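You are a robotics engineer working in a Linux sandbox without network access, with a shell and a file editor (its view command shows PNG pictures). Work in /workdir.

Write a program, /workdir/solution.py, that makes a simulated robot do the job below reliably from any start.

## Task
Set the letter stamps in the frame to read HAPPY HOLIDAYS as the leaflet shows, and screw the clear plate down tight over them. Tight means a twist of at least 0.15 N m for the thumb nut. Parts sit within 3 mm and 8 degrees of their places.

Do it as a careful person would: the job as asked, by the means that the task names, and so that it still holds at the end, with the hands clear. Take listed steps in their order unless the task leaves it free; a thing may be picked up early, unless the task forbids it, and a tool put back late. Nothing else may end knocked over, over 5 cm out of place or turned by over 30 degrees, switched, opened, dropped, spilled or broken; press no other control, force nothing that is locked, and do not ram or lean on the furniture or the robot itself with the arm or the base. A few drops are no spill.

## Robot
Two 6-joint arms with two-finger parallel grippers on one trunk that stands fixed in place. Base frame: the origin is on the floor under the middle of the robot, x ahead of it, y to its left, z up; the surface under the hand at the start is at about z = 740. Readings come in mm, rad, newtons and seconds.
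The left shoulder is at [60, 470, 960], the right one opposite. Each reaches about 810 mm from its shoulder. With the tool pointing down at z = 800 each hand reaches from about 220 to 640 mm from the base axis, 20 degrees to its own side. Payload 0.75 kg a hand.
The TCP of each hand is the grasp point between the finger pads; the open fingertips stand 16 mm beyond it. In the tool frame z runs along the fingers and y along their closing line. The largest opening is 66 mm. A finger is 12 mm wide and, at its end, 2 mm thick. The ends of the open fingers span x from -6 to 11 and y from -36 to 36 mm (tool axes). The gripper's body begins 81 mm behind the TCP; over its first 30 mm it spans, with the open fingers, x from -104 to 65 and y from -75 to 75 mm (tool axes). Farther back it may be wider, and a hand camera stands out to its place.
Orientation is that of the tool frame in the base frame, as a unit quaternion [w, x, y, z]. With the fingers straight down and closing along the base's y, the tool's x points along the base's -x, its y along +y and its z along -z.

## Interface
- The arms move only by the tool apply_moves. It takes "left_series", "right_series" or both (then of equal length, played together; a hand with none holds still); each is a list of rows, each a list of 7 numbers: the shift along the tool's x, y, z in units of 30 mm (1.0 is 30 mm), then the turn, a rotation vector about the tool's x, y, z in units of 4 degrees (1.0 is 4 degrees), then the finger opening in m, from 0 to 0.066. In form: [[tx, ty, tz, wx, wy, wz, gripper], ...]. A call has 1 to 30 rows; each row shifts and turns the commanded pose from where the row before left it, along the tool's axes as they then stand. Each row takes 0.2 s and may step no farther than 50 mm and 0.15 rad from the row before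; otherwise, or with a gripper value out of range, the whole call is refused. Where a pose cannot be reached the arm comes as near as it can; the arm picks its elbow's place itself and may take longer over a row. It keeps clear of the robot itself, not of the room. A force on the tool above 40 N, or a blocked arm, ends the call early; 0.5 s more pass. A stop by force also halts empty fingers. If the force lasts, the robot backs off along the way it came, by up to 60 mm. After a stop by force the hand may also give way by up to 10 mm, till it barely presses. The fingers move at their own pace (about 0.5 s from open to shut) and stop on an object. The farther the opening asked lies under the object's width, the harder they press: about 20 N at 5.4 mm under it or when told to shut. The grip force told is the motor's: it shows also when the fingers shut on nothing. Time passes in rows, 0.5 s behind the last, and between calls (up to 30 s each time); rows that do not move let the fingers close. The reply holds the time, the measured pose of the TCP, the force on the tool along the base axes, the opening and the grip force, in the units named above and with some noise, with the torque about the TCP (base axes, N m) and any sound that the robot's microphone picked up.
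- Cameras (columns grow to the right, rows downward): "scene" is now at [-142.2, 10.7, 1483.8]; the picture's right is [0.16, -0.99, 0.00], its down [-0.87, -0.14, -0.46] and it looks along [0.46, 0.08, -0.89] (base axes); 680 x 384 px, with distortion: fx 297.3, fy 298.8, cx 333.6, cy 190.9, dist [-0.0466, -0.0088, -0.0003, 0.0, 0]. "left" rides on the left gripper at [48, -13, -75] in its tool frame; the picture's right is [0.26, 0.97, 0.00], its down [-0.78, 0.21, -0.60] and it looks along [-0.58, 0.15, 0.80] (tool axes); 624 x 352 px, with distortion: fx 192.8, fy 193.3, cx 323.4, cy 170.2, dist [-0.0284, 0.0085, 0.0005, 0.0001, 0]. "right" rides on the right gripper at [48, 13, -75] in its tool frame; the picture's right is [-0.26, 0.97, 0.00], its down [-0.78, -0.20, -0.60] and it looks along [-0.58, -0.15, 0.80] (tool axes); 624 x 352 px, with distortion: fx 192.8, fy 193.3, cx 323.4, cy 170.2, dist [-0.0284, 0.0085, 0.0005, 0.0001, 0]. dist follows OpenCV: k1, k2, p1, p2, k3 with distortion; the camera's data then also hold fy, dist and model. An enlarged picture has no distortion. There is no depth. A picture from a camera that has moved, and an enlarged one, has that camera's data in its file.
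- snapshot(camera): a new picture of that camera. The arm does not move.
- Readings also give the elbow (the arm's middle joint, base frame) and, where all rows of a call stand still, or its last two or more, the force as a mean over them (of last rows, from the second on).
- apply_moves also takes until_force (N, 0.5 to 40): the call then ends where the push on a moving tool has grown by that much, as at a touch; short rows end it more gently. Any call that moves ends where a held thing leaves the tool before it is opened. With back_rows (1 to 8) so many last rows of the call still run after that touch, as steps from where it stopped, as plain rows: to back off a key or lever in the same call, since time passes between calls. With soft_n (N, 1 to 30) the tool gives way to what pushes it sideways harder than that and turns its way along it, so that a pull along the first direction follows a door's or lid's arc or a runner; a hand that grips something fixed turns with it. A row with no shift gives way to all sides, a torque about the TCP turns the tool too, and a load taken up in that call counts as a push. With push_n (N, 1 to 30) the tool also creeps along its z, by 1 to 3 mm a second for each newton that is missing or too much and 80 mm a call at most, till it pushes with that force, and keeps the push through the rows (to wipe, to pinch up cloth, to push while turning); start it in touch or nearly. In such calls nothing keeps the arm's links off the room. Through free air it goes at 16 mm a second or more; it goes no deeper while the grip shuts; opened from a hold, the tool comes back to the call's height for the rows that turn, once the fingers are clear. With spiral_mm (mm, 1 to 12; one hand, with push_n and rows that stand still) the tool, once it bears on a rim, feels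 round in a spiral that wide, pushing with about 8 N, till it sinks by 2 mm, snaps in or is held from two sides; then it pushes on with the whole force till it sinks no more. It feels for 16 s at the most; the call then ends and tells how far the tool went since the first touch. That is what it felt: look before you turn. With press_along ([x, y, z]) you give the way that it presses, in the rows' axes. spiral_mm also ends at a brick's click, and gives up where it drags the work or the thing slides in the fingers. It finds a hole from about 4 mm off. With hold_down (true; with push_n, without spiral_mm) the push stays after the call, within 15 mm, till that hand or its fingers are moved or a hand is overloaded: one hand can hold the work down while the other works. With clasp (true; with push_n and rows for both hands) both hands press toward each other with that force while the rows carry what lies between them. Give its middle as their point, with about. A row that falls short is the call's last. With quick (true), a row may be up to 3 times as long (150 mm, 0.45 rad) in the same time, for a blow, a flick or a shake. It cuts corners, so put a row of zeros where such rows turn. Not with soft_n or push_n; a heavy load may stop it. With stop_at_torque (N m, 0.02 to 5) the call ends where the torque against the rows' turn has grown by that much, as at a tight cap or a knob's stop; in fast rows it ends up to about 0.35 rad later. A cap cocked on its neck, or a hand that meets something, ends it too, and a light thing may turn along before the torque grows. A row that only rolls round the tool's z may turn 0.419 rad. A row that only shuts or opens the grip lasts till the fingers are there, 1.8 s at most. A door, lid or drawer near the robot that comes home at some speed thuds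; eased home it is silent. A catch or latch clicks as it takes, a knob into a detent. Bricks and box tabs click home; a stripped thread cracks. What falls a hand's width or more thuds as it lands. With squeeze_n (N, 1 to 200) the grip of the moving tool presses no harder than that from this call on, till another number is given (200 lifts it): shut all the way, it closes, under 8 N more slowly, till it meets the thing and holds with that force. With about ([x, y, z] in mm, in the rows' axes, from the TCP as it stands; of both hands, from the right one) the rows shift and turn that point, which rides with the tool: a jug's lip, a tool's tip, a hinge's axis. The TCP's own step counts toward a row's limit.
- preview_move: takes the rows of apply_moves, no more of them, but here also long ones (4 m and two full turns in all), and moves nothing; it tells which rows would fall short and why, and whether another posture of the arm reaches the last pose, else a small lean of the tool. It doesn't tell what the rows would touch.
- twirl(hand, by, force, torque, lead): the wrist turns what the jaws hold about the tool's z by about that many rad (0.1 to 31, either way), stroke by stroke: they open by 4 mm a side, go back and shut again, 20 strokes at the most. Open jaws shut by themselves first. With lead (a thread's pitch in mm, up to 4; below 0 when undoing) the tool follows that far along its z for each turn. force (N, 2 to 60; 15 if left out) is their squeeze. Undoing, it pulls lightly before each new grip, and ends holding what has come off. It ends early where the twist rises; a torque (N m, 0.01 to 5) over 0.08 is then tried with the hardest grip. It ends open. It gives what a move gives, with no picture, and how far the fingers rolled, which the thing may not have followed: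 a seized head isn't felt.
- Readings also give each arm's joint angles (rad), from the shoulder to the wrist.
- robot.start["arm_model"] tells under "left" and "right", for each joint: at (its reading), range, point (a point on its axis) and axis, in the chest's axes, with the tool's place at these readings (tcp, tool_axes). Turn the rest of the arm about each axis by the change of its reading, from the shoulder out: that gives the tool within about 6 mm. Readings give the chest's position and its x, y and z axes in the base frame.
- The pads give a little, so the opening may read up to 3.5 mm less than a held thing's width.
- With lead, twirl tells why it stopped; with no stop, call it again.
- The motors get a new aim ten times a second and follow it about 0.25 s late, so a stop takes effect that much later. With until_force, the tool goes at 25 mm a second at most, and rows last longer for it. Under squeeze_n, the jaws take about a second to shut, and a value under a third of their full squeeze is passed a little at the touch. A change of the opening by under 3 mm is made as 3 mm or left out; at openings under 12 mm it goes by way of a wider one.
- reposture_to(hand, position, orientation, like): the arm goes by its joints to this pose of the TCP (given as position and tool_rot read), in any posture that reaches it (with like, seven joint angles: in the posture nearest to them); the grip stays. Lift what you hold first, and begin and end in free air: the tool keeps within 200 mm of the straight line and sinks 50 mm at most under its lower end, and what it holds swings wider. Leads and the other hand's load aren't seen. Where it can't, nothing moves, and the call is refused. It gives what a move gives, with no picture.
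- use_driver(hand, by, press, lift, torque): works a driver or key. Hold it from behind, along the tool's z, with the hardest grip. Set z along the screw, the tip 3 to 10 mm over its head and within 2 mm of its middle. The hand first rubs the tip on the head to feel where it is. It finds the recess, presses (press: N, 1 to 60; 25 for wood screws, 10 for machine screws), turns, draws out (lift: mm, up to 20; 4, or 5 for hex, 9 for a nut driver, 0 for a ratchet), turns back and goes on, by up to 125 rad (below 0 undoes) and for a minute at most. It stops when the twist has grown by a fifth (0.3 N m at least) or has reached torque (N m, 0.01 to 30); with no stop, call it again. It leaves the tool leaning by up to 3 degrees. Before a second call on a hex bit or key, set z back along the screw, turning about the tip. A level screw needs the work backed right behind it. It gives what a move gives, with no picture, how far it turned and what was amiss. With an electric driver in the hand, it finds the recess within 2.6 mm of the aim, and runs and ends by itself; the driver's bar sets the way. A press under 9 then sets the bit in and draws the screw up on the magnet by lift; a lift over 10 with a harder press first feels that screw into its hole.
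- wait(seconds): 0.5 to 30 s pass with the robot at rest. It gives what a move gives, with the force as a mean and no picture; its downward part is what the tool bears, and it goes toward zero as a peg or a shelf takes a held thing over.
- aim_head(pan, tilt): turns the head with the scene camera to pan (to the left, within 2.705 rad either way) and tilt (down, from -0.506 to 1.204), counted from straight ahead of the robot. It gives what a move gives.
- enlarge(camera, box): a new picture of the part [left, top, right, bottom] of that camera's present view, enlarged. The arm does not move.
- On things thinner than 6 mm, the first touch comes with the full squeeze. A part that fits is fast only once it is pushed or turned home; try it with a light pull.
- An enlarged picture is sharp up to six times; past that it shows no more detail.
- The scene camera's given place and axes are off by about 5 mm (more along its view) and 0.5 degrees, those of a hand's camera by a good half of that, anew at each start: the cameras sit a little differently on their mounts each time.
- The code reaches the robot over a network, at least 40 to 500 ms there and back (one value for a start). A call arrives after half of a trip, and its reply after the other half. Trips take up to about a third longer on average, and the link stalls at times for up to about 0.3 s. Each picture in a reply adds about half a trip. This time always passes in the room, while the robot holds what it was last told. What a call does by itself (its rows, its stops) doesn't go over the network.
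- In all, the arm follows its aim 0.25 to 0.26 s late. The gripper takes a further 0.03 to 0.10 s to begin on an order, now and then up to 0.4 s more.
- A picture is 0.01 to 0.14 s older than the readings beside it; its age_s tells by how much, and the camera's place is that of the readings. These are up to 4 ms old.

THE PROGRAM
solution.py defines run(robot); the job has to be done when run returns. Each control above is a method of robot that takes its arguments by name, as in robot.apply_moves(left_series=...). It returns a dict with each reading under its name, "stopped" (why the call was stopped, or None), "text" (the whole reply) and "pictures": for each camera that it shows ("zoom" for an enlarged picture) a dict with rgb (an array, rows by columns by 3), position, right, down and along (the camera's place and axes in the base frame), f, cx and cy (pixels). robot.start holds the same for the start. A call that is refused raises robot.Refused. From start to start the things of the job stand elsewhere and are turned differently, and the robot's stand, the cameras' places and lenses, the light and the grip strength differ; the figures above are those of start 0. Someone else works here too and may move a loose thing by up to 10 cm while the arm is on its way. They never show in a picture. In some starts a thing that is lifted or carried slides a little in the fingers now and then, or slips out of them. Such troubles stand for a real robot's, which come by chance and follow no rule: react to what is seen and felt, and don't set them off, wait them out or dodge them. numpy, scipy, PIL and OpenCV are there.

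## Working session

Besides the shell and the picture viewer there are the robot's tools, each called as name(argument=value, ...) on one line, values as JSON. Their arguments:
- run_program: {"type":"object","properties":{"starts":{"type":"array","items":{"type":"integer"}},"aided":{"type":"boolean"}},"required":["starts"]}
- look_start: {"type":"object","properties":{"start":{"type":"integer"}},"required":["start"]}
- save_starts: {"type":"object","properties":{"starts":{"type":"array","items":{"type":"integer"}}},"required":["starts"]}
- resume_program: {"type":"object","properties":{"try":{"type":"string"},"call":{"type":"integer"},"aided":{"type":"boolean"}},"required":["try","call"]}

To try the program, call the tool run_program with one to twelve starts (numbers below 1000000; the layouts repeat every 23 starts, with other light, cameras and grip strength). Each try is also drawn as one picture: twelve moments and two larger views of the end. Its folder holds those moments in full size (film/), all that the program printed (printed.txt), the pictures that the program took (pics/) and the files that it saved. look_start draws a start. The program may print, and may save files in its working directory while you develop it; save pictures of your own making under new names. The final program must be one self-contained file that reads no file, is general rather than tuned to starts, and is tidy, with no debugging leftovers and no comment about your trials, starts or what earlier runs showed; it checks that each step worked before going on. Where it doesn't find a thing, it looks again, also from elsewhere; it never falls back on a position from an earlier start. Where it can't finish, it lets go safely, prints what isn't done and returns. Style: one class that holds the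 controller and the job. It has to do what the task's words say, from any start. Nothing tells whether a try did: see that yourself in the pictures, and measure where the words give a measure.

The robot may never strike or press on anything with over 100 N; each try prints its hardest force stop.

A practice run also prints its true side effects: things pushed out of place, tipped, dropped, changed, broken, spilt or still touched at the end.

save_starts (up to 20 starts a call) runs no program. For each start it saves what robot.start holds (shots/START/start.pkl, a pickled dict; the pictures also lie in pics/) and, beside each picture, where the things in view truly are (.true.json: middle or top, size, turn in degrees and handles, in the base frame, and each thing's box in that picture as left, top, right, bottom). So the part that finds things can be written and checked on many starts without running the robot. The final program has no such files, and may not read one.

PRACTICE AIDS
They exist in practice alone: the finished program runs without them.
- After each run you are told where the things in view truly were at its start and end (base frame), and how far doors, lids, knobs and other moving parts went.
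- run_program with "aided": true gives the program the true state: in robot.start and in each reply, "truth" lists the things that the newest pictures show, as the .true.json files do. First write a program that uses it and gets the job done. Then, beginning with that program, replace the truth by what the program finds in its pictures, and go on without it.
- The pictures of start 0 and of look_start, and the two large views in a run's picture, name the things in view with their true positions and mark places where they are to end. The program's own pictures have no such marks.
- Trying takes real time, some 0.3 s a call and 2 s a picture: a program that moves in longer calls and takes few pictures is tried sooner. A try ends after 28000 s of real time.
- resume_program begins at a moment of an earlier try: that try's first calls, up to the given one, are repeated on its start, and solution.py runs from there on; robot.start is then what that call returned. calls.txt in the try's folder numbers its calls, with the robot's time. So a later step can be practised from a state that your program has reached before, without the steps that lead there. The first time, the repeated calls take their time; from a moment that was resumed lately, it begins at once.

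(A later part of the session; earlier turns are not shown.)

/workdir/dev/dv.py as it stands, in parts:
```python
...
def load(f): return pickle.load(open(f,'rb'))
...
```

```bash
cd /workdir; cat dev/src/60_handle.py dev/src/70_job.py
```

```text
    # ---------------------------------------------------------------- handling

    def reach_to(self, arm, pose, across):
        self.glide(arm, pose)
        self.settle(arm, pose, across)

    def rise(self, arm, height=HOVER):
        self.glide(arm, shift(z=height) @ self.tool(arm), free=False)

    def grip(self, arm, pose, width):
        """Come straight down to a pose from above it, and shut the fingers on something of this width."""
        arm.gap = width + 10
        self.reach_to(arm, shift(z=HOVER - 10) @ pose, 1.5)
        self.glide(arm, pose, 5.0)
        self.check(apart(self.tool(arm), pose)[0] < 6, "the fingers are held up")
        self.settle(arm, pose, 0.9)
        self.check(width - 4 < self.set_gap(arm, 0.0) < width + 3, "the fingers have missed it")

    def let_go(self, arm):
        arm.held = None
        if arm.gap == 0:
            self.set_gap(arm, min(self.gap(arm) + 11, 66))
        self.rise(arm)

    def approach(self, thing, step):
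        """Bring a hand over the planned grasp on a resting part, or without one to a view of it. Returns the arm."""
        arm = step.arm if step else self.nearer_arm(thing.pose[1, 3])
        poses = [shift(z=HOVER) @ step.pose] if step else self.viewpoints(arm, thing.pose[:3, 3], 1)
        self.check(len(poses), "it is out of reach")
        self.free_hands()
        arm.gap = 56.0
        self.travel(arm, poses[0])
        return arm

    def look_at(self, view, thing, radius):
        """Measure a resting part in a hand's view; it is lost if it is not there."""
        thing.misses = 0 if self.inspect(view, thing, radius) else thing.misses + 1
        if thing.misses:
            self.lose(thing)
        self.check(not thing.misses, "it is not where it was")

    def look_at_grip(self, arm):
        return self.inspect_grip(self.hand_view(arm, apply(arm.held.pose, arm.held.model.corners), 8), arm)

    def pick(self, thing, goals):
        """Look at a resting part from close by, and lift it by the grasp that suits its way to a goal."""
        step = self.plan(thing, goals)
        for _ in range(3):
            arm = self.approach(thing, step)
            self.look_at(self.hand_view(arm, apply(thing.pose, thing.model.corners), 14), thing, 14)
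            step = self.plan(thing, goals)
            self.check(step, "no grasp leads to its place")
            if step.arm is arm and apart(self.tool(arm), step.pose)[1] < 22 * DEG:
                self.grip(arm, step.pose, step.width)
                arm.held, arm.grip, thing.seat = thing, inv(self.tool(arm)) @ thing.pose, None
                self.rise(arm)
                return self.check(self.look_at_grip(arm), "it is not to be seen in the fingers")
        self.check(False, "no grasp holds good")

    def put_down(self, arm, pose):
        """Set the held part on the table."""
        self.look_at_grip(arm)
        self.reach_to(arm, shift(z=5) @ pose @ inv(arm.grip), 1.2)
        self.glide(arm, shift(z=-2) @ pose @ inv(arm.grip), 2.5, free=False)
        thing = arm.held
        thing.pose = shift(*(thing.pose - pose)[:2, 3]) @ pose
        self.let_go(arm)

    def free_hands(self):
        """Put what the hands hold on a free patch of table, just as it hangs."""
        for arm in self.arms:
            if arm.held:
                rest = shift(*-arm.held.pose[:3, 3]) @ arm.held.pose
                rest[2, 3] = -apply(rest, arm.held.model.corners)[:, 2].min()
                poses = self.stops(arm.held, [rest], np.vstack([STOP_PLACES, ASIDE_PLACES]), room=25)
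                costs = self.strain(arm, poses @ inv(arm.grip), self.ground(arm.held), self.gap(arm), np.pi / 2)
                self.travel(arm, shift(z=HOVER) @ poses[costs.argmin()] @ inv(arm.grip))
                self.put_down(arm, poses[costs.argmin()])

    def carry(self, thing, goals, height):
        """Bring a part over one of its goals, setting it down for a new grasp as needed. Returns the arm and that goal."""
        for _ in range(5):
            if not self.holder(thing):
                self.pick(thing, goals)
            step = self.plan(thing, goals)
            if not step:
                self.free_hands()
                continue
            self.travel(step.arm, shift(z=height if step.final else HOVER) @ step.pose @ inv(step.arm.grip))
            if step.final:
                return step.arm, step.pose
            self.put_down(step.arm, step.pose)
        self.check(False, "no grasp leads to its place")

    def loose_parts(self):
        return [part for part in self.parts if part.seat is None and part.pose is not None]

    def aside_poses(self, part, keep_clear=()):
        return self.stops(part, part.model.rests[:1], ASIDE_PLACES, keep_clear, 45)

    def set_aside(self, part, keep_clear=()):
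        self.put_down(*self.carry(part, self.aside_poses(part, keep_clear), HOVER))

    def choose(self, parts, goals):
        """The loose one of these parts that is easiest to bring to a goal. Its neighbours are moved if need be."""
        loose = [part for part in parts if part.seat is None]
        self.check(loose, "there is none left")
        for part in loose:
            if self.holder(part):
                return part
        for _ in range(4):
            steps = [self.plan(part, goals) for part in loose]
            if any(steps):
                return loose[np.argmin([step.cost if step else np.inf for step in steps])]
            spot = loose[0].pose[:3, 3]
            near = [part for part in self.loose_parts() if part is not loose[0]
                    and norm(part.pose[:3, 3] - spot) < 70 + part.model.radius and self.plan(part, self.aside_poses(part, spot))]
            if not near:
                break
            self.set_aside(min(near, key=lambda part: norm(part.pose[:3, 3] - spot) - part.model.radius), spot)
        return loose[0]

    # ---------------------------------------------------------------- bringing the frame near

    def draw_frame(self, post, path):
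        """Take the frame by a post and draw it along a path, as far as one grasp lasts."""
        ways, leans = np.reshape(np.meshgrid(np.arange(0, 360, 15) * DEG, np.arange(-20, 41, 10) * DEG), (2, -1))
        grasps, ground = shift(post, 0, 7.5) @ turn("z", ways) @ self.pinch(leans, 3.5), self.ground(self.frame)
        costs = np.array([self.strain(arm, path[:, None] @ grasps, ground, 20) for arm in self.arms])
        costs = np.maximum.accumulate(costs, 1)
        pull = np.diff(apply(path[[0, -1]], [post, 0, 0])[:, 0], axis=0)[0]
        sideways = abs((path[len(path) // 2] @ grasps)[:, :3, 0] @ pull / norm(pull))
        i, k = np.unravel_index((np.minimum(costs, 20).mean(1) + 2 * sideways).argmin(), costs[:, 0].shape)
        arm, grasp, path = self.arms[i], grasps[k], path[np.isfinite(costs[i, :, k])]
        self.check(len(path) > 1, "no hand reaches the post")
        arm.gap = 56.0
        self.travel(arm, shift(z=HOVER + 15) @ path[0] @ grasp)
        self.look_at_post(arm, post, 12)
        path = self.frame.pose @ inv(path[0]) @ path
        self.grip(arm, path[0] @ grasp, 16)
        fine = np.array([a @ from_vector(to_vector(inv(a) @ b) * share) for a, b in zip(path, path[1:]) for share in (0.5, 1)])
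        self.lose(self.frame)
        self.drive(arm, self.solve(arm, fine @ grasp), free=False)
        self.adopt(self.frame, Bag(pose=self.tool(arm) @ inv(grasp), votes=0))
        self.let_go(arm)
        self.look_at_post(arm, post, 20)

    def look_at_post(self, arm, post, radius):
        self.inspect_frame(self.hand_view(arm, apply(self.frame.pose, oblong(130, 90, 0, post / 2)), radius), post, radius)

    def haul_frame(self, near_enough):
        """Bring the frame to its work place, or as near as it will go, first setting aside the parts in its way."""
        area = np.reshape(np.meshgrid(np.linspace(-115, 115, 24), np.linspace(-45, 45, 10), [0]), (3, -1)).T
        for _ in range(20):
            off = self.off_work_place(self.frame.pose)
            stages = self.plan_haul() if off > near_enough else []
            if not stages or self.off_work_place(stages[-1][1][-1]) > off - 5:
                return
            self.free_hands()
            swept = apply(np.vstack([path for _, path in stages]), area).reshape(-1, 3)
            in_way = [part for part in self.loose_parts() if norm(swept[:, :2] - part.pose[:2, 3], axis=1).min() < 25]
            if in_way:
                self.set_aside(in_way[0], swept)
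            else:
                self.draw_frame(*stages[0])

    # ---------------------------------------------------------------- setting parts in the frame

    @staticmethod
    def seats(model, places):
        spins = turn("z", np.arange(0, 2 * np.pi - 0.01, model.period))
        return (shift(*np.transpose(places))[:, None] @ spins).reshape(-1, 4, 4)

    def seated_at(self, place):
        return next((part for part in self.parts if part.seat is not None and norm(part.seat[:3, 3] - place) < 1), None)

    def look_at_seat(self, arm, thing, seat, radius):
        """Measure the frame around a seat in it, and the part in the fingers if there is one. Returns the view."""
        corners = thing.model.corners
        view = self.hand_view(arm, np.vstack([apply(thing.pose, corners), apply(self.frame.pose @ seat, corners)]), 28)
        if arm.held:
            self.check(self.inspect_grip(view, arm), "it is not to be seen in the fingers")
        self.inspect_frame(view, seat[0, 3], radius)
        return view

    def line_up(self, arm, seat, height):
        """Hold the part so far above its seat, lined up by eye. Returns the tool's pose with the part seated."""
        for radius, across in ((8, 1.2), (3, 0.6)):
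            self.look_at_seat(arm, arm.held, seat, radius)
            choices = self.frame.pose @ self.seats(arm.held.model, [seat[:3, 3]]) @ inv(arm.grip)
            distances, angles = apart(self.tool(arm), shift(z=height) @ choices)
            seated = choices[angles.argmin()]
            self.check(angles.min() < 16 * DEG and self.within(self.solve(arm, seated), 0.04), "it has turned in the fingers")
            if distances[angles.argmin()] > 3:
                self.glide(arm, shift(z=height) @ seated, 5.0)
            self.settle(arm, shift(z=height) @ seated, across, 0.6 * across / arm.held.model.radius)
        return seated

    def confirm_seat(self, arm, part):
        """Look at a part on the frame, and count it as set if it sits in one of its seats."""
        self.look_at(self.look_at_seat(arm, part, inv(self.frame.pose) @ part.pose, 7), part, 6)
        seats = self.seats(part.model, part.model.places)
        off = to_vector(inv(self.frame.pose @ seats) @ part.pose)
        off = np.c_[norm(off[:, :2], axis=1), abs(off[:, 2]), norm(off[:, 3:5], axis=1), abs(off[:, 5])]
        part.seat = next(iter(seats[(off < part.model.play).all(1)]), None)

    def clear_frame(self):
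        """Look at each loose part that lies on the frame, and take it off unless it sits in its seat."""
        for part in self.loose_parts():
            if not self.holder(part) and (abs((inv(self.frame.pose) @ part.pose)[:2, 3]) < [120, 50]).all():
                self.confirm_seat(self.approach(part, self.plan(part, self.aside_poses(part))), part)
                if part.seat is None:
                    self.set_aside(part)

    def set_part(self, parts, place):
        """Set one of these parts at a place in the frame, unless one sits there."""
        self.clear_frame()
        if self.seated_at(place):
            return
        if self.plate.seat is None:
            self.haul_frame(70)
        model = parts[0].model
        goals = self.frame.pose @ self.seats(model, [place])
        part = self.choose(parts, goals)
        arm, goal = self.carry(part, goals, model.descent[0] + 17)
        seated = self.line_up(arm, inv(self.frame.pose) @ goal, model.descent[0])
        for height, step in zip(model.descent[1:], (1.0, 2.0, 2.5)):
            self.glide(arm, shift(z=height) @ seated, step, free=False)
            self.check(self.tool(arm)[2, 3] - seated[2, 3] < height + 6.3, "it does not go down")
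        self.let_go(arm)
        self.confirm_seat(arm, part)
        self.check(self.seated_at(place), "it does not sit right")

    # ---------------------------------------------------------------- screwing the nuts down

    def over_nut(self, arm, nut, roll, aside=0.0):
        """The tool on a nut's flats from straight above, with the wrist rolled about so far."""
        flats = heading(nut.pose) + np.array(nut.model.sides)[:, 0]
        poses = shift(*nut.pose[:3, 3]) @ turn("z", flats) @ self.pinch(0, 4, aside)
        return poses[abs(self.solve(arm, poses)[:, 5] - roll).argmin()]

    def take_nut(self, arm, nut, roll, aside=0.0):
        """Look at a nut on its stud, note where the frame has crept to with it, and shut the fingers on it."""
        self.look_at(self.hand_view(arm, apply(nut.pose, nut.model.corners), 14), nut, 8)
        seen = nut.pose
        self.adopt(self.frame, Bag(pose=shift(*(seen - self.frame.pose @ nut.seat)[:2, 3]) @ self.frame.pose, votes=0))
        nut.pose = seen
        pose = self.over_nut(arm, nut, roll, aside)
        distance, angle = apart(self.tool(arm), pose)
        if distance > 3 or angle > 3 * DEG:
            self.glide(arm, pose, 6.0)
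        self.settle(arm, pose, 0.9, 2 * DEG)
        self.check(abs(self.set_gap(arm, 0.0) - nut.model.width) < 3.5, "the fingers have missed it")

    def run_down(self, arm, nut):
        """Turn a nut stroke by stroke till it bears on the plate, or will go no farther."""
        stroke, snug = 10 * nut.model.period, False
        for _ in range(14):
            self.take_nut(arm, nut, -stroke / 2)
            left, was_snug = nut.pose[2, 3] - NUT_HOME, snug
            if left > 5:
                self.glide(arm, shift(z=-1.5) @ self.tool(arm), free=False)
            snug = self.roll(arm, stroke, 0.3 if left > 2 and not was_snug else 0.07, stop_at_torque=0.1)
            self.set_gap(arm, nut.model.width + 13)
            if snug:
                self.anchor(arm)
            if snug and (left < 2.5 or was_snug):
                return
            self.roll(arm, -stroke / 2 - arm.joints[5], 0.4)
        self.check(False, "the nut does not run down")

    def tighten(self, arm, nut):
        """Take a nut in the middle of the pads and wind up the twist on it in small steps. Returns the most that it bore."""
        self.take_nut(arm, nut, min(arm.joints[5], 2.0), 3.2)
        most = 0.0
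        for _ in range(20):
            stopped = self.roll(arm, 0.012, 0.1)
            most = max(most, self.twist(arm))
            if stopped or most > 1.5 * TIGHT or self.twist(arm) < most - 0.13:
                break
        self.set_gap(arm, nut.model.width + 13)
        self.anchor(arm)
        return most

    def screw_on(self, place):
        """Set a nut on a stud and screw it down tight."""
        self.set_part(self.nuts, place)
        nut = self.seated_at(place)
        strains = [self.strain(arm, self.over_nut(arm, nut, 0)[None], self.ground(nut), nut.model.width)[0] for arm in self.arms]
        arm = self.arms[np.argmin(strains)] if np.isfinite(min(strains)) else self.nearer_arm(nut.pose[1, 3])
        arm.gap = nut.model.width + 13
        self.travel(arm, shift(z=HOVER) @ self.over_nut(arm, nut, -5 * nut.model.period))
        self.run_down(arm, nut)
        twists = []
        while len(twists) < 4 and max(twists, default=0) < 1.3 * TIGHT:
            twists.append(self.tighten(arm, nut))
        self.check(max(twists) >= TIGHT, "the nut does not get tight")
        self.rise(arm)
        self.confirm_seat(arm, nut)
        self.check(nut.seat is not None and nut.pose[2, 3] < NUT_HOME + 3, "the nut is not down")
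        self.twists[place] = max(twists)

    # ---------------------------------------------------------------- the job

    def find_lost(self):
        """Look for what is missing, with the head camera and then from elsewhere with the hands."""
        for _ in range(3):
            lost = [thing for thing in [self.frame] + self.parts if thing.pose is None]
            if not lost:
                return
            self.survey()
            for part in self.parts:
                if part.pose is None:
                    self.seek(part)
        raise LookupError(f"the {lost[0].model.name} is not to be found")

    def recover(self, afresh):
        """Get the hands clear after a step has gone wrong. To start afresh, they also put down what they hold."""
        for arm in self.arms:
            if not arm.parked and self.tool(arm)[2, 3] < TABLE + 100:
                self.rise(arm, 20) if arm.held else self.let_go(arm)
        if afresh:
            self.free_hands()

    def attempt(self, step, *arguments):
        """Do a step, and try again where it goes wrong, unless the arms keep running into something."""
        for tries in range(10):
            try:
                if tries:
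                    self.recover(afresh=tries % 4 == 0)
                if step != self.prepare:
                    self.find_lost()
                return step(*arguments)
            except (RuntimeError, self.robot.Refused) as error:
                trouble = error
            if self.bumps > 3:
                break
        raise trouble

    def withdraw(self):
        """Put down what is held and take both hands away, as far as that can be done."""
        for step, argument in [(self.recover, True), (self.recover, True), *((self.park, arm) for arm in self.arms)]:
            with suppress(RuntimeError, self.robot.Refused):
                step(argument)

    def do_job(self):
        """The stamps in the leaflet's order, a look that all still sit, then the plate and both nuts."""
        stamps = [([stamp for stamp in self.stamps if stamp.model.name[-1] == letter], (x, y, 7)) for letter, x, y in POCKETS]
        plate, studs = ([self.plate], self.plate.model.places[0]), self.nuts[0].model.places
        try:
            self.attempt(self.prepare)
            self.attempt(self.haul_frame, 12)
            for stamp in stamps:
                self.attempt(self.set_part, *stamp)
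            self.attempt(self.survey)
            for part in [*stamps, plate]:
                self.attempt(self.set_part, *part)
            for stud in studs:
                self.attempt(self.screw_on, stud)
            print("Done. Twist on the nuts:", ", ".join(f"{twist:.2f} N m" for twist in self.twists.values()))
        except (RuntimeError, LookupError, self.robot.Refused) as trouble:
            undone = [parts[0].model.name for parts, place in [*stamps, plate] if not self.seated_at(place)]
            undone += ["thumb nut" for stud in studs if stud not in self.twists]
            print(f"Stopped, as {trouble}. Not done: {', '.join(undone)}.")
        finally:
            self.withdraw()


def run(robot):
    StampSetter(robot).do_job()
```

```bash
cd /workdir; cat dev/wrap.py; cat dev/dv.py; cat tools/tr.py; ls runs | tail -30
```

```text
"""development wrapper: logging subclass"""
import sys,os,faulthandler,traceback; sys.path.insert(0,'/workdir/dev')
from dv import *
def f1(x): return np.round(np.asarray(x,float),1).tolist()
def PT(T): return 'None' if T is None else f"{f1(T[:3,3])} y{heading(T)/DEG:.1f} t{np.arccos(np.clip(T[2,2],-1,1))/DEG:.1f}"
class Dev(StampSetter):
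    def __init__(s,robot,limit=3000):
        faulthandler.dump_traceback_later(limit,exit=True)
        s.out=open('log.txt','w');s.n=0;s.calls=0;os.makedirs('ov',exist_ok=True);s.tag='';s.truth=[];s.trace=[];s.drives=[]
        st=dict(robot.start)
        if 'left' not in st.get('pictures',{}) or st.get('time_s',0)>0:
            n=int(os.getcwd().split('start')[-1].split('_')[0]);o=load(f'/workdir/shots/{n}/start.pkl');st={**o,**st,'pictures':o['pictures'],'arm_model':o['arm_model']}
        class Count:
            start=st;Refused=robot.Refused
            def __getattr__(c,k):
                def f(**kw):
                    s.calls+=1;r=getattr(robot,k)(**kw)
                    if r.get('truth'): s.truth=r['truth']
                    if k in('apply_moves','twirl','wait','reposture_to'): s.trace.append((s.calls,k,kw,{a:b for a,b in r.items() if a not in('pictures','text','truth')}))
                    if r.get('stopped'): s.log('STOPPED',k,r['stopped'][:90])
                    if 'sound' in r['text'] or 'heard' in r['text']: s.log('SOUND',[l for l in r['text'].split('\n') if 'sound' in l or 'heard' in l])
                    return r
                return f
        super().__init__(Count())
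    def log(s,*a): print(f"[{s.calls} {s.reply['time_s']:.0f}s]",*a,file=s.out,flush=True)
    def match(s,view,model,guesses,radius,others,slack,coarse=1):
        r=super().match(view,model,guesses,radius,others,slack,coarse);s.lastmatch=(view,model,r,others,guesses)
        if view.fingers:
            s.n+=1;g=guesses[len(guesses)//2]
            s.log(f"  m{s.n}",getattr(model,'name','fingers'),f"{r.score:.2f}",*([PT(r.pose),'d',f1(r.pose[:3,3]-g[:3,3]),f"{apart(r.pose,g)[1]/DEG:.1f}"]+(['v',f1(r.votes)] if r.votes.any() else [])+s.true(model,r.pose) if r.score else []))
            cv2.imwrite(f'ov/{s.n}.jpg',draw(s,view,[(model,r.pose if r.score else g)],others))
            pickle.dump((view.rgb,view.pose,view.f,view.centre,getattr(model,'name','fingers'),guesses,radius,slack,[(getattr(o.model,'name',None),o.pose) for o in others],s.reply.get('left_finger_gap'),s.reply.get('right_finger_gap')),open(f'ov/{s.n}.pkl','wb'))
        return r
    def survey(s):
        old=[t.pose for t in s.things];super().survey()
        s.log('SURVEY','; '.join(f"{t.model.name} {PT(t.pose)}" for t,o in zip(s.things,old) if t.pose is None or o is None or norm(o-t.pose)>3))
        s.n+=1;cv2.imwrite(f'ov/{s.n}.jpg',draw(s,s.ov,[(t.model,t.pose) for t in s.things if t.pose is not None],gamma=1));s.log(f'  overview m{s.n}')
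    def overview(s): s.ov=super().overview();return s.ov
    def settle(s,arm,pose,*a,**k):
        c=s.calls;e0=pose[:3,3]-s.tool(arm)[:3,3];r=super().settle(arm,pose,*a,**k)
        s.log('  settle',s.calls-c,f1(e0),'->',f1(pose[:3,3]-s.tool(arm)[:3,3]),f"{apart(pose,s.tool(arm))[1]/DEG:.2f}");return r
    def dump(s,name='state.pkl'):
        pickle.dump(dict(arms=[{k:([id(t) for t in s.things].index(id(v)) if k=='held' and v else v) for k,v in vars(a).items()} for a in s.arms],things=[{k:v for k,v in vars(t).items() if k!='model'} for t in s.things],rest={k:v for k,v in vars(s).items() if isinstance(v,np.ndarray)},calls=s.calls),open(name,'wb'))
    def restore(s,name):
        d=load(name)
        for a,v in zip(s.arms,d['arms']):
            if v['drag'].shape!=(4,6): v.pop('drag')
            vars(a).update(v);a.held=s.things[a.held] if a.held else None
        for t,v in zip(s.things,d['things']): vars(t).update(v)
        vars(s).update(d['rest'])
    def true(s,model,T):
        if not s.truth or not hasattr(model,'name'): return []
        key=COL[model.name[-1]] if model.glyph is not None else model.name.split()[-1]
        c=[t for t in s.truth if key in t['name'] and 'centre' in t]
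        if not c: return []
        t=min(c,key=lambda t:norm(np.array(t['centre'])-T[:3,3]));return ['TRUE',f1(t['centre']),t.get('yaw')]
    def send(s,arm,commands):
        c0,q0,t0=arm.command,arm.joints,s.reply['time_s'];super().send(arm,commands)
        s.drives.append(dict(call=s.calls,arm=arm.name,c0=c0,q0=q0,t0=t0,c=np.array(commands),q=arm.joints,t=s.reply['time_s'],held=arm.held and arm.held.model.name,free=s.free))
    free=False
    def drive(s,arm,path,free=True):
        s.free=free;super().drive(arm,path,free);s.free=False
    def plan(s,thing,goals):
        t=time.time();p=super().plan(thing,goals);T=p and (p.pose@inv(p.arm.grip) if p.arm.held else p.pose)
        s.log(' plan',thing.model.name,*([p.arm.name,'lean %.0f'%(np.arccos(min(1,-T[2,2]))/DEG*np.sign(-T[2,0])),getattr(p,'final','depth %.1f w%.0f'%(16.5-(inv(T)@thing.pose)[2,3],getattr(p,'width',0))),PT(p.pose) if p.arm.held else '',np.round(s.solve(p.arm,T),2).tolist()] if p else ['NONE']),'%.1fs'%(time.time()-t));return p
    def glide(s,arm,pose,step=8.,free=True):
        super().glide(arm,pose,step,free)
        if step<=2.5: s.log("  sink",step,"miss",f1(s.tool(arm)[:3,3]-pose[:3,3]),'F',s.reply[arm.name+'_wrist_force'])
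    def confirm_seat(s,arm,part):
        super().confirm_seat(arm,part);T=inv(s.frame.pose)@part.pose;s.log(' SEAT',part.model.name,part.seat is not None,PT(T))
    def seek(s,t): s.log(' SEEK',t.model.name,PT(t.last));super().seek(t);s.log(' SOUGHT',PT(t.pose))
    def roll(s,arm,angle,step,**k):
        r=super().roll(arm,angle,step,**k)
        if arm.gap==0: s.log('  roll %.2f q %.3f T %.2f'%(angle,arm.joints[5],s.twist(arm)),s.gap(arm),f1(s.tool(arm)[:3,3]),r)
        return r
    def take_nut(s,arm,nut,*a):
        r=super().take_nut(arm,nut,*a);s.log(" NUT left %.1f"%(nut.pose[2,3]-NUT_HOME),PT(nut.pose),s.true(nut.model,nut.pose),s.true(s.frame.model,s.frame.pose));return r
    def tighten(s,arm,nut):
        r=super().tighten(arm,nut);s.log(' TIGHT %.2f'%r);return r
    def set_gap(s,arm,gap):
        r=super().set_gap(arm,gap);s.log('  gap',gap and round(gap),r,s.reply[arm.name+'_gripper_force']);return r
    def inspect_grip(s,view,arm):
        g=arm.grip;r=super().inspect_grip(view,arm);v=to_vector(arm.grip@inv(g));s.log('  grip',r,f1(arm.grip[:3,3]),'moved',f1(arm.grip[:3,3]-g[:3,3]),f1(v[3:]/DEG));return r
    def check(s,c,trouble):
        if not c: s.log('!!! TROUBLE',trouble)
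        super().check(c,trouble)
    def attempt(s,step,*a):
        s.log('=====',step.__name__,*[(x[0].model.name if isinstance(x,list) else x) for x in a]);s.dump(f'state{s.calls}.pkl')
        try: return super().attempt(step,*a)
        finally: pickle.dump((s.trace,s.drives),open('trace.pkl','wb'))
    def draw_frame(s,post,path):
        s.log(' DRAW',post,len(path),PT(path[0]),'->',PT(path[-1]));super().draw_frame(post,path);s.log(' DRAWN',PT(s.frame.pose))
    def calibrate_arms(s):
        super().calibrate_arms()
        for a in s.arms: s.log(a.name,'off',a.offsets/DEG,'mount',to_vector(inv(a.told_mount)@a.mount)*[1,1,1,57,57,57])
        s.log('head',to_vector(inv(s.head)@s.head_error@s.head)*[1,1,1,57,57,57],[PT(t.pose) for t in s.fixtures])
import sys,pickle,json,glob,time; sys.path.insert(0,'/workdir/dev')
from job import *
np.set_printoptions(precision=2,suppress=True,linewidth=200)
def VO(p,pose=None): return bare().view_of(p,StampSetter.camera_pose(p) if pose is None else pose)
def load(f): return pickle.load(open(f,'rb'))
def bare(): return StampSetter.__new__(StampSetter)
def draw(S,view,items,others=(),sc=1,crop=None,gamma=.75):
    im=cv2.resize((255*(view.rgb[...,::-1]/255.)**gamma).astype(np.uint8),None,fx=sc,fy=sc,interpolation=cv2.INTER_CUBIC);A=[]
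    for m,T in items:
        _,px,_=S.outline(view,m,T,others);A.append(px)
        for u in px: cv2.circle(im,tuple(np.round(((u+.5)*sc-.5)*16).astype(int)),14,(0,0,255),-1,cv2.LINE_AA,4)
    if crop:
        c=S.project(view,items[0][1][:3,3])[0]*sc
        im=cv2.getRectSubPix(im,(crop,crop) if np.isscalar(crop) else crop,(float(np.round(c[0])),float(np.round(c[1]))))
    return im
def grid(ims,cols,out='/workdir/view/a.png'):
    h=max(i.shape[0] for i in ims);w=max(i.shape[1] for i in ims);M=np.zeros(((len(ims)+cols-1)//cols*h,cols*w,3),np.uint8)
    for k,i in enumerate(ims): M[k//cols*h:k//cols*h+i.shape[0],k%cols*w:k%cols*w+i.shape[1]]=i
    cv2.imwrite(out,M)
def truth(s): return json.load(open(glob.glob(f'/workdir/shots/{s}/pics/*scene.true.json')[0]))['things']
def mosaic(s,f=1250):
    pics=[load(f'/workdir/runs/005_start{s}/t{i}.pkl')['pic'] for i in range(6)]
    lo=np.min([(-p['cx']*f/p['f'],-p['cy']*f/p['f']) for p in pics],0);hi=np.max([((680-p['cx'])*f/p['f'],(384-p['cy'])*f/p['f']) for p in pics],0)
    size=tuple((hi-lo).astype(int));out=np.zeros((size[1],size[0],3),np.uint8)
    for p in pics:
        k=f/p['f'];M=np.array([[k,0,-p['cx']*k-lo[0]],[0,k,-p['cy']*k-lo[1]]])
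        cv2.warpAffine(np.ascontiguousarray(p['rgb']),M,size,out,cv2.INTER_LINEAR,cv2.BORDER_TRANSPARENT)
    return VO(dict(pics[0],rgb=out,f=f,cx=-lo[0],cy=-lo[1]))
def topdown(pics,k=1.3):
    pose=shift(*pics[0]['position'])@turn('z',-np.pi/2)@turn('x',np.pi);f=k*(pose[2,3]-TABLE)
    c=np.array([(700-pose[1,3])*k,(880-pose[0,3])*k]);size=(int(1400*k),int(700*k));K=np.array([[f,0,c[0]],[0,f,c[1]],[0,0,1]])
    out=np.zeros((size[1],size[0],3),np.uint8)+np.median(pics[1]['rgb'].reshape(-1,3),0).astype(np.uint8)
    for p in pics:
        v=VO(p);Kp=np.array([[v.f,0,v.centre[0]],[0,v.f,v.centre[1]],[0,0,1]])
        cv2.warpPerspective(np.ascontiguousarray(p['rgb']),K@pose[:3,:3].T@v.pose[:3,:3]@inv(Kp),size,out,cv2.INTER_LINEAR,cv2.BORDER_TRANSPARENT)
    return VO(dict(rgb=out,f=f,cx=c[0],cy=c[1]),pose)
COL=dict(H='green',A='red',P='pink',Y='brown',O='orange',L='purple',I='yellow',D='blue',S='teal')
def furnish(S):
    mk=lambda m:Bag(model=m,pose=None,votes=np.zeros(4),score=0)
    S.frame,S.rack,S.tray,S.leaflet,S.plate=[mk(f()) for f in(S.frame_model,S.rack_model,S.tray_model,S.leaflet_model,S.plate_model)]
    S.stamps=[mk(S.stamp_model(l)) for l,_,_ in POCKETS];S.nuts=[mk(S.nut_model()) for _ in STUDS]
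    S.things=[S.frame,S.rack,S.tray,S.leaflet,S.plate]+S.stamps+S.nuts
def fixed_view(S,s):
    v=topdown([load(f'/workdir/runs/005_start{s}/t{i}.pkl')['pic'] for i in range(6)])
    F=[t for t in truth(s) if 'frame' in t['name']][0];T0=shift(*F['centre'][:2],756.5)@turn('z',F['yaw']*DEG);m=S.frame_model()
    T=S.match(v,m,np.array([T0]),30,[],np.array([10,10,10,.004,.004,.2])).pose
    for _ in range(2): T,sc=S.fit(v,m,T,[],np.array([10,10,10,.002,.002,.2]))
    v.pose=shift(*(T0-T)[:3,3])@v.pose
    return v,(T0-T)[:3,3],to_vector(T@inv(T0))[3:]/DEG,sc
def rv(f):
    d=load(f);rgb,pose,fo,c=d[:4]
    return bare().view_of(dict(rgb=rgb,f=fo,cx=c[0],cy=c[1]),pose),*d[4:]
def pic(f):
    p=json.load(open(f+'.json'));p['rgb']=cv2.imread(f+'.png')[...,::-1].copy();return p
def scat(x,y,c=None,title='',w=400,h=300):
    im=np.full((h,w,3),255,np.uint8);x=np.array(x,float);y=np.array(y,float);c=np.zeros(len(x)) if c is None else np.array(c,float)
    x0,x1,y0,y1=x.min(),x.max()+1e-9,y.min(),y.max()+1e-9;U=lambda a:int(40+(a-x0)/(x1-x0)*(w-50));V=lambda a:int(h-20-(a-y0)/(y1-y0)*(h-40))
    for lo,hi,ax in((x0,x1,0),(y0,y1,1)):
        st=10**np.floor(np.log10((hi-lo)/2.5));st*=1 if (hi-lo)/st<8 else 2 if (hi-lo)/st<14 else 5
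        for t in np.arange(np.ceil(lo/st)*st,hi,st):
            cv2.line(im,*(((U(t),0),(U(t),h-20)) if ax==0 else ((40,V(t)),(w,V(t)))),(215,215,215));cv2.putText(im,'%g'%round(t,4),(U(t)-8,h-5) if ax==0 else (2,V(t)+4),0,.38,(0,0,0))
    col=cv2.applyColorMap(np.uint8(255*(c-c.min())/(np.ptp(c)+1e-9))[None],cv2.COLORMAP_JET)[0]
    for a,b,k in zip(x,y,col): cv2.circle(im,(U(a),V(b)),2,k.tolist(),-1)
    cv2.putText(im,title,(45,12),0,.45,(0,0,0));return im
import sys,glob,re
for d in [d for a in sys.argv[1:] for d in sorted(glob.glob(f'/workdir/runs/{a}*'))]:
    L=open(d+'/log.txt').read().split('\n');print('#',d.split('/')[-1],L[-2][:16],open(d+'/printed.txt').read()[-400:].strip(),'grip',next((l.split()[-1] for l in L if 'gap 0.0' in l),''))
    step=''
    for l in L:
        if '=====' in l: step=l.split('=====')[1][:28].replace('set_part','').strip()
        if re.search('TROUBLE|SEEK|SOUGHT|SOUND|STOPPED',l) and 'torque grew' not in l: print('  ',step,'|',l[:150].replace('!!! TROUBLE ',''))
    print('   tight',[l.split()[-1] for l in L if 'TIGHT' in l])
011_start9
012_start4
013_start9
014_start9
015_start0
016_start0
016_start2
017_start2
018_start2
019_start2
020_start2
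021_start2
022_start2
023_start2
024_start2
025_start0
025_start1
025_start11
025_start7
026_start10
026_start11
026_start2
026_start3
026_start4
026_start5
026_start6
026_start7
026_start8
026_start9
027_start9
```

```bash
cd /workdir; python3 tools/tr.py 026 | cut -c1-220 | head -120
```

```text
# 026_start10 [711 1252s]  SEA Done. Twist on the nuts: 0.24 N m, 0.24 N m grip 20.8
   stamp Y (52.5, -20 | [424 745s] it does not go down
   tight ['0.24', '0.24']
# 026_start11 [736 1460s]  SEA Done. Twist on the nuts: 0.23 N m, 0.26 N m grip 29.5
   stamp P (21.0, 20. | [201 436s] it does not go down
   stamp L (-31.5, -2 | [309 643s] it does not go down
   screw_on (100.0, 0, 32) | [577 1162s] it is not where it was
   screw_on (100.0, 0, 32) | [603 1216s] the fingers have missed it
   screw_on (100.0, 0, 32) | [614 1232s] the fingers are held up
   tight ['0.23', '0.26']
# 026_start2 [751 1382s]  SEA Done. Twist on the nuts: 0.23 N m, 0.23 N m grip 29.1
   stamp P (0.0, 20.0 | [168 345s] it does not go down
   stamp P (21.0, 20. | [204 399s] it does not go down
   stamp O (-52.5, -2 | [299 556s] it does not go down
   stamp O (-52.5, -2 | [309 571s] it does not go down
   stamp L (-31.5, -2 | [341 623s] it does not go down
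   stamp I (-10.5, -2 | [376 676s] it does not go down
   stamp D (10.5, -20 | [413 738s] it does not go down
   stamp S (73.5, -20 | [491 882s] it does not go down
   clear plate (0, 0, | [535 951s] it does not go down
   tight ['0.23', '0.23']
# 026_start3 [697 1286s]  SEA Done. Twist on the nuts: 0.23 N m, 0.24 N m grip 33.2
   clear plate (0, 0, | [443 835s] it does not go down
   clear plate (0, 0, | [456 852s] it does not go down
   clear plate (0, 0, | [468 867s] it does not go down
   clear plate (0, 0, | [478 880s] it does not go down
   tight ['0.23', '0.24']
# 026_start4 [132 343s] !!! T Stopped, as no grasp leads to its place. Not done: stamp H, stamp A, stamp P, stamp P, stamp Y, stamp H, stamp O, stamp L, stamp I, stamp D, stamp A, stamp Y, stamp S, clear plate, thumb nut
   haul_frame 12 | [102 223s] it is not where it was
   haul_frame 12 | [116 258s] no grasp leads to its place
   haul_frame 12 | [118 272s] no grasp leads to its place
   haul_frame 12 | [120 283s] no grasp leads to its place
   haul_frame 12 | [122 293s] no grasp leads to its place
   haul_frame 12 | [124 303s] no grasp leads to its place
   haul_frame 12 | [126 314s] no grasp leads to its place
   haul_frame 12 | [128 324s] no grasp leads to its place
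   haul_frame 12 | [130 333s] no grasp leads to its place
   haul_frame 12 | [132 343s] no grasp leads to its place
   tight []
# 026_start5 [291 599s] !!! T Stopped, as no grasp leads to its place. Not done: stamp O, stamp L, stamp I, stamp D, stamp A, stamp Y, stamp S, clear plate, thumb nut, thumb nut. grip 33.6
   stamp O (-52.5, -2 | [261 467s] it is not where it was
   stamp O (-52.5, -2 | [275 501s] no grasp leads to its place
   stamp O (-52.5, -2 | [277 513s] no grasp leads to its place
   stamp O (-52.5, -2 | [279 524s] no grasp leads to its place
   stamp O (-52.5, -2 | [281 535s] no grasp leads to its place
   stamp O (-52.5, -2 | [283 547s] no grasp leads to its place
   stamp O (-52.5, -2 | [285 560s] no grasp leads to its place
   stamp O (-52.5, -2 | [287 573s] no grasp leads to its place
   stamp O (-52.5, -2 | [289 586s] no grasp leads to its place
   stamp O (-52.5, -2 | [291 599s] no grasp leads to its place
   tight []
# 026_start6 [717 1383s] !!!  Stopped, as the fingers are held up. Not done: stamp A, stamp Y, stamp S, clear plate, thumb nut, thumb nut. grip 33.1
   stamp P (21.0, 20. | [218 504s] it is not where it was
   stamp Y (42.0, 20. | [295 668s] it does not go down
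   stamp O (-52.5, -2 | [362 793s] it does not go down
   stamp O (-52.5, -2 | [372 808s] it does not go down
   stamp O (-52.5, -2 | [385 828s] it does not go down
   stamp O (-52.5, -2 | [395 844s] it does not go down
   stamp D (10.5, -20 | [495 1026s] the fingers are held up
   stamp D (10.5, -20 | [505 1041s] the fingers are held up
   stamp D (10.5, -20 | [513 1054s] the fingers are held up
   stamp D (10.5, -20 | [538 1099s] it does not go down
   stamp D (10.5, -20 | [578 1164s] it does not go down
   stamp D (10.5, -20 | [589 1181s] it does not go down
   stamp D (10.5, -20 | [603 1202s] it does not go down
   stamp A (31.5, -20 | [627 1242s] the fingers are held up
   stamp A (31.5, -20 | [637 1258s] the fingers are held up
   stamp A (31.5, -20 | [647 1273s] the fingers are held up
   stamp A (31.5, -20 | [657 1288s] the fingers are held up
   stamp A (31.5, -20 | [667 1304s] the fingers are held up
   stamp A (31.5, -20 | [677 1320s] the fingers are held up
   stamp A (31.5, -20 | [687 1336s] the fingers are held up
   stamp A (31.5, -20 | [697 1351s] the fingers are held up
   stamp A (31.5, -20 | [707 1367s] the fingers are held up
   stamp A (31.5, -20 | [717 1383s] the fingers are held up
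   tight []
# 026_start7 [866 1608s]  SEA Done. Twist on the nuts: 0.24 N m, 0.24 N m grip 30.1
   haul_frame 12 | [87 202s] it is not where it was
   stamp L (-31.5, -2 | [347 676s] it does not go down
   stamp L (-31.5, -2 | [359 693s] it does not go down
   stamp L (-31.5, -2 | [368 706s] it does not go down
   stamp L (-31.5, -2 | [378 720s] it does not go down
   stamp L (-31.5, -2 | [417 785s] it does not go down
   stamp L (-31.5, -2 | [429 802s] it does not go down
   stamp L (-31.5, -2 | [440 817s] it does not go down
   stamp L (-31.5, -2 | [449 830s] it does not go down
   tight ['0.24', '0.24']
# 026_start8 [692 1336s]   ga Stopped, as it does not go down. Not done: stamp S, clear plate, thumb nut, thumb nut. grip 32.7
   haul_frame 12 | [68 177s] it is not where it was
   stamp P (21.0, 20. | [211 478s] no grasp leads to its place
   stamp Y (52.5, -20 | [442 921s] the fingers are held up
   stamp S (73.5, -20 | [483 989s] it does not go down
   stamp S (73.5, -20 | [500 1015s] it does not go down
   stamp S (73.5, -20 | [518 1041s] it does not go down
   stamp S (73.5, -20 | [535 1066s] it does not go down
   stamp S (73.5, -20 | [570 1129s] it does not go down
   stamp S (73.5, -20 | [587 1155s] it does not go down
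   stamp S (73.5, -20 | [604 1182s] it does not go down
   stamp S (73.5, -20 | [635 1235s] it does not go down
   stamp S (73.5, -20 | [668 1295s] it does not go down
   stamp S (73.5, -20 | [685 1322s] it does not go down
   tight []
# 026_start9 [755 1443s]  SEA Done. Twist on the nuts: 0.27 N m, 0.23 N m grip 33.4
   stamp P (0.0, 20.0 | [144 308s] it does not go down
   stamp P (0.0, 20.0 | [154 323s] it does not go down
   stamp P (21.0, 20. | [184 374s] it does not go down
   stamp P (21.0, 20. | [196 392s] it does not go down
   stamp P (21.0, 20. | [206 407s] it does not go down
   stamp P (21.0, 20. | [216 421s] it does not go down
   stamp P (21.0, 20. | [241 464s] it does not go down
   stamp P (21.0, 20. | [250 478s] it does not go down
   stamp P (21.0, 20. | [260 494s] it does not go down
   stamp D (10.5, -20 | [425 802s] it does not go down
   tight ['0.27', '0.23']
```

```bash
cd /workdir; grep -n "" runs/026_start6/log.txt | awk -F'[][ ]+' '{n=$2+0} n>=610 && n<=648' | cut -c1-200 | head -70
```

```text
560:[612 1214s]   settle 3 [-0.1, 1.1, 0.1] -> [-0.1, 0.3, -0.2] 0.91
561:[613 1217s]   sink 1.0 miss [0.1, -1.6, 0.7] F [0.2, -1.7, -0.5]
562:[614 1219s]   sink 2.0 miss [-0.2, -0.9, -0.3] F [-2.2, 3.6, -2.0]
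563:[615 1221s]   sink 2.5 miss [-0.1, -1.0, 2.6] F [-2.6, 3.3, 1.3]
564:[616 1222s]   gap 28 27.7 0.0
565:[618 1224s]   m205 frame 0.85 [343.9, 48.3, 758.5] y87.3 t0.0 d [0.0, -0.1, 1.0] 0.0 TRUE [340.0, 49.0, 764.0] 87.0
566:[618 1224s]   m206 stamp D 0.85 [364.3, 58.0, 765.7] y87.4 t2.2 d [0.1, 1.1, -1.0] 2.0 v [0.0, -6.6, -4.3, -6.4] TRUE [361.0, 58.0, 757.0] 88.0
567:[618 1224s]  SEAT stamp D True [10.7, -19.9, 7.2] y0.1 t2.2
568:[618 1224s] ===== set_part stamp A (31.5, -20.0, 7)
569:[618 1224s]  plan stamp A left lean 0 depth 3.5 w18  [-0.03, -0.5, 0.94, -0.02, 1.14, -0.66] 0.0s
570:[618 1224s]  plan stamp A left lean 0 depth 3.5 w18  [-0.03, -0.5, 0.94, -0.02, 1.14, -0.66] 0.0s
571:[620 1230s]   m207 stamp A 0.81 [596.9, 450.5, 761.6] y32.0 t0.7 d [0.1, 0.3, -1.4] 0.8 v [0.0, -12.5, -18.1, -11.8] TRUE [594.0, 450.0, 755.0] 32.0
572:[620 1230s]  plan stamp A left lean 1 depth 3.5 w18  [-0.03, -0.5, 0.94, -0.0, 1.14, -0.67] 0.0s
573:[626 1240s]   settle 5 [5.0, -0.7, -2.6] -> [7.6, -0.3, 1.6] 1.94
574:[627 1242s] !!! TROUBLE the fingers are held up
575:[628 1244s]  plan stamp A left lean 1 depth 3.5 w18  [-0.03, -0.5, 0.94, -0.0, 1.14, -0.67] 0.0s
576:[628 1244s]  plan stamp A left lean 1 depth 3.5 w18  [-0.03, -0.5, 0.94, -0.0, 1.14, -0.67] 0.1s
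577:[630 1246s]   m208 stamp A 0.80 [596.9, 450.4, 761.6] y32.0 t0.7 d [-0.0, -0.0, 0.0] 0.0 v [0.0, -12.6, -18.2, -11.9] TRUE [594.0, 450.0, 755.0] 32.0
578:[630 1246s]  plan stamp A left lean 1 depth 3.5 w18  [-0.03, -0.5, 0.94, -0.0, 1.14, -0.67] 0.1s
579:[636 1255s]   settle 5 [4.7, -1.7, -3.6] -> [9.2, -0.1, 9.3] 1.72
580:[637 1258s] !!! TROUBLE the fingers are held up
581:[638 1260s]  plan stamp A left lean 1 depth 3.5 w18  [-0.03, -0.5, 0.94, -0.0, 1.14, -0.67] 0.0s
582:[638 1260s]  plan stamp A left lean 1 depth 3.5 w18  [-0.03, -0.5, 0.94, -0.0, 1.14, -0.67] 0.0s
583:[640 1261s]   m209 stamp A 0.80 [597.1, 451.0, 761.7] y31.8 t0.7 d [0.2, 0.5, 0.1] 0.2 v [0.0, -12.5, -18.0, -11.7] TRUE [594.0, 450.0, 755.0] 32.0
584:[640 1261s]  plan stamp A left lean 1 depth 3.5 w18  [-0.03, -0.49, 0.94, -0.0, 1.14, -0.67] 0.0s
585:[646 1271s]   settle 5 [6.5, -0.8, -2.8] -> [11.3, -1.8, 8.4] 1.88
586:[647 1273s] !!! TROUBLE the fingers are held up
587:[648 1275s]  plan stamp A left lean 1 depth 3.5 w18  [-0.03, -0.49, 0.94, -0.0, 1.14, -0.67] 0.0s
588:[648 1275s]  plan stamp A left lean 1 depth 3.5 w18  [-0.03, -0.49, 0.94, -0.0, 1.14, -0.67] 0.0s
```

```bash
cd /workdir/dev; cat > q1.py <<'E'
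from dv import *
import sys
run,a,b=sys.argv[1],int(sys.argv[2]),int(sys.argv[3])
tr,dr=load(f'/workdir/runs/{run}/trace.pkl')
np.set_printoptions(precision=1,suppress=True,linewidth=200)
for d in dr:
    if a<=d['call']<=b:
        print(d['call'],d['arm'][0],len(d['c']),'q0',np.round(d['q0'],3).tolist(),'dq',(d['q']-d['q0'])*1e3,'lead-q',(d['c'][-2 if len(d['c'])>1 else 0]-d['q'])*1e3,'hold-q',(d['c'][-1]-d['q'])*1e3)
import glob
for f in sorted(glob.glob(f'/workdir/runs/{run}/state*.pkl'),key=lambda f:int(f.split('state')[-1][:-4] or 9999)):
    s=load(f)
    print(s['calls'],[ (np.round(a['drag'][:2,1:3]*1e3).tolist(),np.round(a['drag'][2:,1:3]*1e3).tolist()) for a in s['arms']])
E
python3 q1.py 026_start6 619 637
```

```text
619 l 20 q0 [-0.948, -0.624, 1.053, 0.018, 1.18, -2.568] dq [ 920.8   43.2  -83.7  -31.5   13.9 1894.6] lead-q [ 10.1  14.5 -55.3  -7.9  30.   23.3] hold-q [  5.4  -8.4 -46.5  -2.6  26.4  16.3]
621 l 4 q0 [-0.029, -0.58, 0.969, -0.012, 1.194, -0.675] dq [ -6.1  18.7   1.6  16.  -18.3  -2.8] lead-q [  4.3  13.7 -51.4  -1.   20.9  22.4] hold-q [  9.   -9.3 -42.6  -6.4  22.7  15.3]
622 l 3 q0 [-0.035, -0.561, 0.971, 0.004, 1.175, -0.677] dq [  0.7  -0.9  24.5  -2.  -24.2   3.3] lead-q [  5.8   0.8 -51.6  -5.7  20.5  14.4] hold-q [  6.8 -22.1 -42.7  -0.4  24.2   7.3]
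623 l 3 q0 [-0.034, -0.562, 0.995, 0.002, 1.151, -0.674] dq [  0.   -0.2   8.7  -3.9 -16.3  -0.2] lead-q [  5.4  -6.4 -43.4  -3.1  18.6  15.2] hold-q [  7.3 -29.2 -34.5   2.2  21.4   9.3]
624 l 3 q0 [-0.034, -0.563, 1.004, -0.002, 1.135, -0.674] dq [  0.7  -1.6  12.   -0.  -10.4  -1.2] lead-q [  8.9  -8.1 -47.    2.1  25.3  18.1] hold-q [  7.2 -30.8 -38.    0.9  21.5  11. ]
625 l 3 q0 [-0.034, -0.564, 1.016, -0.002, 1.124, -0.675] dq [ -0.4 -20.9  12.3   1.5 -12.3   0.9] lead-q [  3.7 -32.  -51.3   1.4  28.8  16.7] hold-q [  7.5 -13.6 -42.3  -0.4  25.    9.6]
626 l 3 q0 [-0.034, -0.585, 1.028, -0.001, 1.112, -0.675] dq [-0.5 -0.3  5.1  0.8 -6.6 -0.8] lead-q [  6.2   2.4 -44.6  -2.7  23.6  17.6] hold-q [  7.9 -20.3 -35.5  -0.8  19.8  10.5]
627 l 7 q0 [-0.034, -0.585, 1.034, -0.0, 1.105, -0.675] dq [  0.8  65.  -49.5  -1.9  18.    1.6] lead-q [  9.   14.1 -56.3  -2.5  27.5  15.4] hold-q [  7.7  -8.8 -47.2  -0.5  23.8  11. ]
628 l 7 q0 [-0.034, -0.52, 0.984, -0.002, 1.123, -0.674] dq [ -0.2 -86.6  26.2   2.3  54.8  -5.6] lead-q [  7.8 -27.3 -56.2  -2.5  28.5  15.7] hold-q [  7.8  -4.6 -46.9  -2.2  24.7  14.6]
629 l 4 q0 [-0.034, -0.607, 1.01, 0.0, 1.178, -0.679] dq [  1.   28.6 -43.3  -5.5  17.    7.5] lead-q [  7.9  15.  -54.9  -3.   27.9  17.3] hold-q [  6.9  -7.9 -45.6   2.3  24.2  10.2]
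631 l 4 q0 [-0.034, -0.579, 0.968, -0.005, 1.193, -0.673] dq [  1.6  11.4  10.2   6.7 -26.4   0.4] lead-q [  8.   18.9 -59.8  -2.1  29.3  17.6] hold-q [  6.4  -4.  -50.4  -4.7  30.9  10.5]
632 l 3 q0 [-0.032, -0.567, 0.978, 0.002, 1.167, -0.672] dq [  0.1   0.1  27.5  -6.9 -27.9   1.1] lead-q [  0.8   1.8 -56.8  -0.8  25.7   9.8] hold-q [  5.6 -21.  -47.4   4.5  29.5   7.3]
633 l 3 q0 [-0.032, -0.567, 1.006, -0.005, 1.139, -0.671] dq [ -0.2  -1.7  11.4   2.3 -15.4  -1.2] lead-q [  2.1  -4.5 -49.4   4.3  27.   14.9] hold-q [  6.8 -27.2 -39.8  -0.4  23.2  10. ]
634 l 3 q0 [-0.033, -0.569, 1.017, -0.003, 1.123, -0.672] dq [ -0.6  -2.5  15.3  -1.3 -15.4  -3.8] lead-q [  2.3  -6.1 -55.3   2.5  31.5  18.6] hold-q [  7.  -28.7 -45.7   2.   27.7  12.8]
635 l 3 q0 [-0.033, -0.571, 1.033, -0.004, 1.108, -0.676] dq [ -1.2  -3.6   8.6   5.2 -11.8   2.2] lead-q [  3.3 -26.3 -53.    2.5  31.1  16.2] hold-q [  8.1 -30.  -43.4  -2.8  27.3   9.1]
636 l 3 q0 [-0.034, -0.575, 1.041, 0.001, 1.096, -0.674] dq [-0.  -0.7  1.4 -2.6 -5.8 -2.6] lead-q [  7.  -22.8 -47.2  -3.9  28.4  17.2] hold-q [  7.5 -32.6 -37.5   1.4  24.6  11.6]
637 l 6 q0 [-0.034, -0.575, 1.043, -0.002, 1.09, -0.676] dq [ -2.1  44.5 -61.5  -4.1  32.7   3.4] lead-q [ 11.9  24.4 -54.5   1.9  27.3  17.7] hold-q [ 10.5   1.5 -44.7   3.2  23.6  10.6]
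0 [([[-24.0, -7.0], [21.0, 8.0]], [[-25.0, -8.0], [18.0, 4.0]]), ([[-24.0, -7.0], [21.0, 8.0]], [[-25.0, -8.0], [18.0, 4.0]])]
66 [([[-25.0, -4.0], [22.0, 7.0]], [[-26.0, -10.0], [20.0, 2.0]]), ([[-24.0, -5.0], [23.0, 8.0]], [[-29.0, -6.0], [21.0, 4.0]])]
121 [([[-26.0, -5.0], [22.0, 7.0]], [[-28.0, -4.0], [19.0, 2.0]]), ([[-24.0, -4.0], [23.0, 7.0]], [[-31.0, -2.0], [19.0, 7.0]])]
142 [([[-27.0, -6.0], [24.0, 6.0]], [[-31.0, -5.0], [19.0, 2.0]]), ([[-24.0, -4.0], [23.0, 7.0]], [[-31.0, -2.0], [19.0, 7.0]])]
167 [([[-26.0, -8.0], [22.0, 6.0]], [[-29.0, -7.0], [18.0, 2.0]]), ([[-24.0, -4.0], [23.0, 7.0]], [[-31.0, -2.0], [19.0, 7.0]])]
191 [([[-25.0, -10.0], [22.0, 6.0]], [[-29.0, -8.0], [18.0, 2.0]]), ([[-24.0, -4.0], [23.0, 7.0]], [[-31.0, -2.0], [19.0, 7.0]])]
271 [([[-25.0, -12.0], [22.0, 7.0]], [[-28.0, -9.0], [18.0, -0.0]]), ([[-24.0, -4.0], [23.0, 7.0]], [[-31.0, -2.0], [19.0, 7.0]])]
312 [([[-28.0, -7.0], [22.0, 6.0]], [[-24.0, -10.0], [15.0, 0.0]]), ([[-24.0, -4.0], [23.0, 7.0]], [[-31.0, -2.0], [19.0, 7.0]])]
334 [([[-28.0, -7.0], [22.0, 7.0]], [[-25.0, -10.0], [15.0, 1.0]]), ([[-24.0, -4.0], [23.0, 7.0]], [[-31.0, -2.0], [19.0, 7.0]])]
437 [([[-27.0, -10.0], [22.0, 8.0]], [[-30.0, -4.0], [13.0, 2.0]]), ([[-24.0, -4.0], [23.0, 7.0]], [[-31.0, -2.0], [19.0, 7.0]])]
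462 [([[-25.0, -9.0], [22.0, 7.0]], [[-29.0, -3.0], [14.0, 1.0]]), ([[-24.0, -4.0], [23.0, 7.0]], [[-31.0, -2.0], [19.0, 7.0]])]
489 [([[-25.0, -11.0], [22.0, 8.0]], [[-28.0, -4.0], [14.0, 2.0]]), ([[-24.0, -4.0], [23.0, 7.0]], [[-31.0, -2.0], [19.0, 7.0]])]
618 [([[-32.0, -4.0], [22.0, 9.0]], [[-26.0, -9.0], [16.0, 4.0]]), ([[-24.0, -4.0], [23.0, 7.0]], [[-31.0, -2.0], [19.0, 7.0]])]
721 [([[-32.0, -22.0], [21.0, 16.0]], [[-25.0, -14.0], [17.0, 6.0]]), ([[-24.0, -4.0], [23.0, 7.0]], [[-31.0, -2.0], [19.0, 7.0]])]
```

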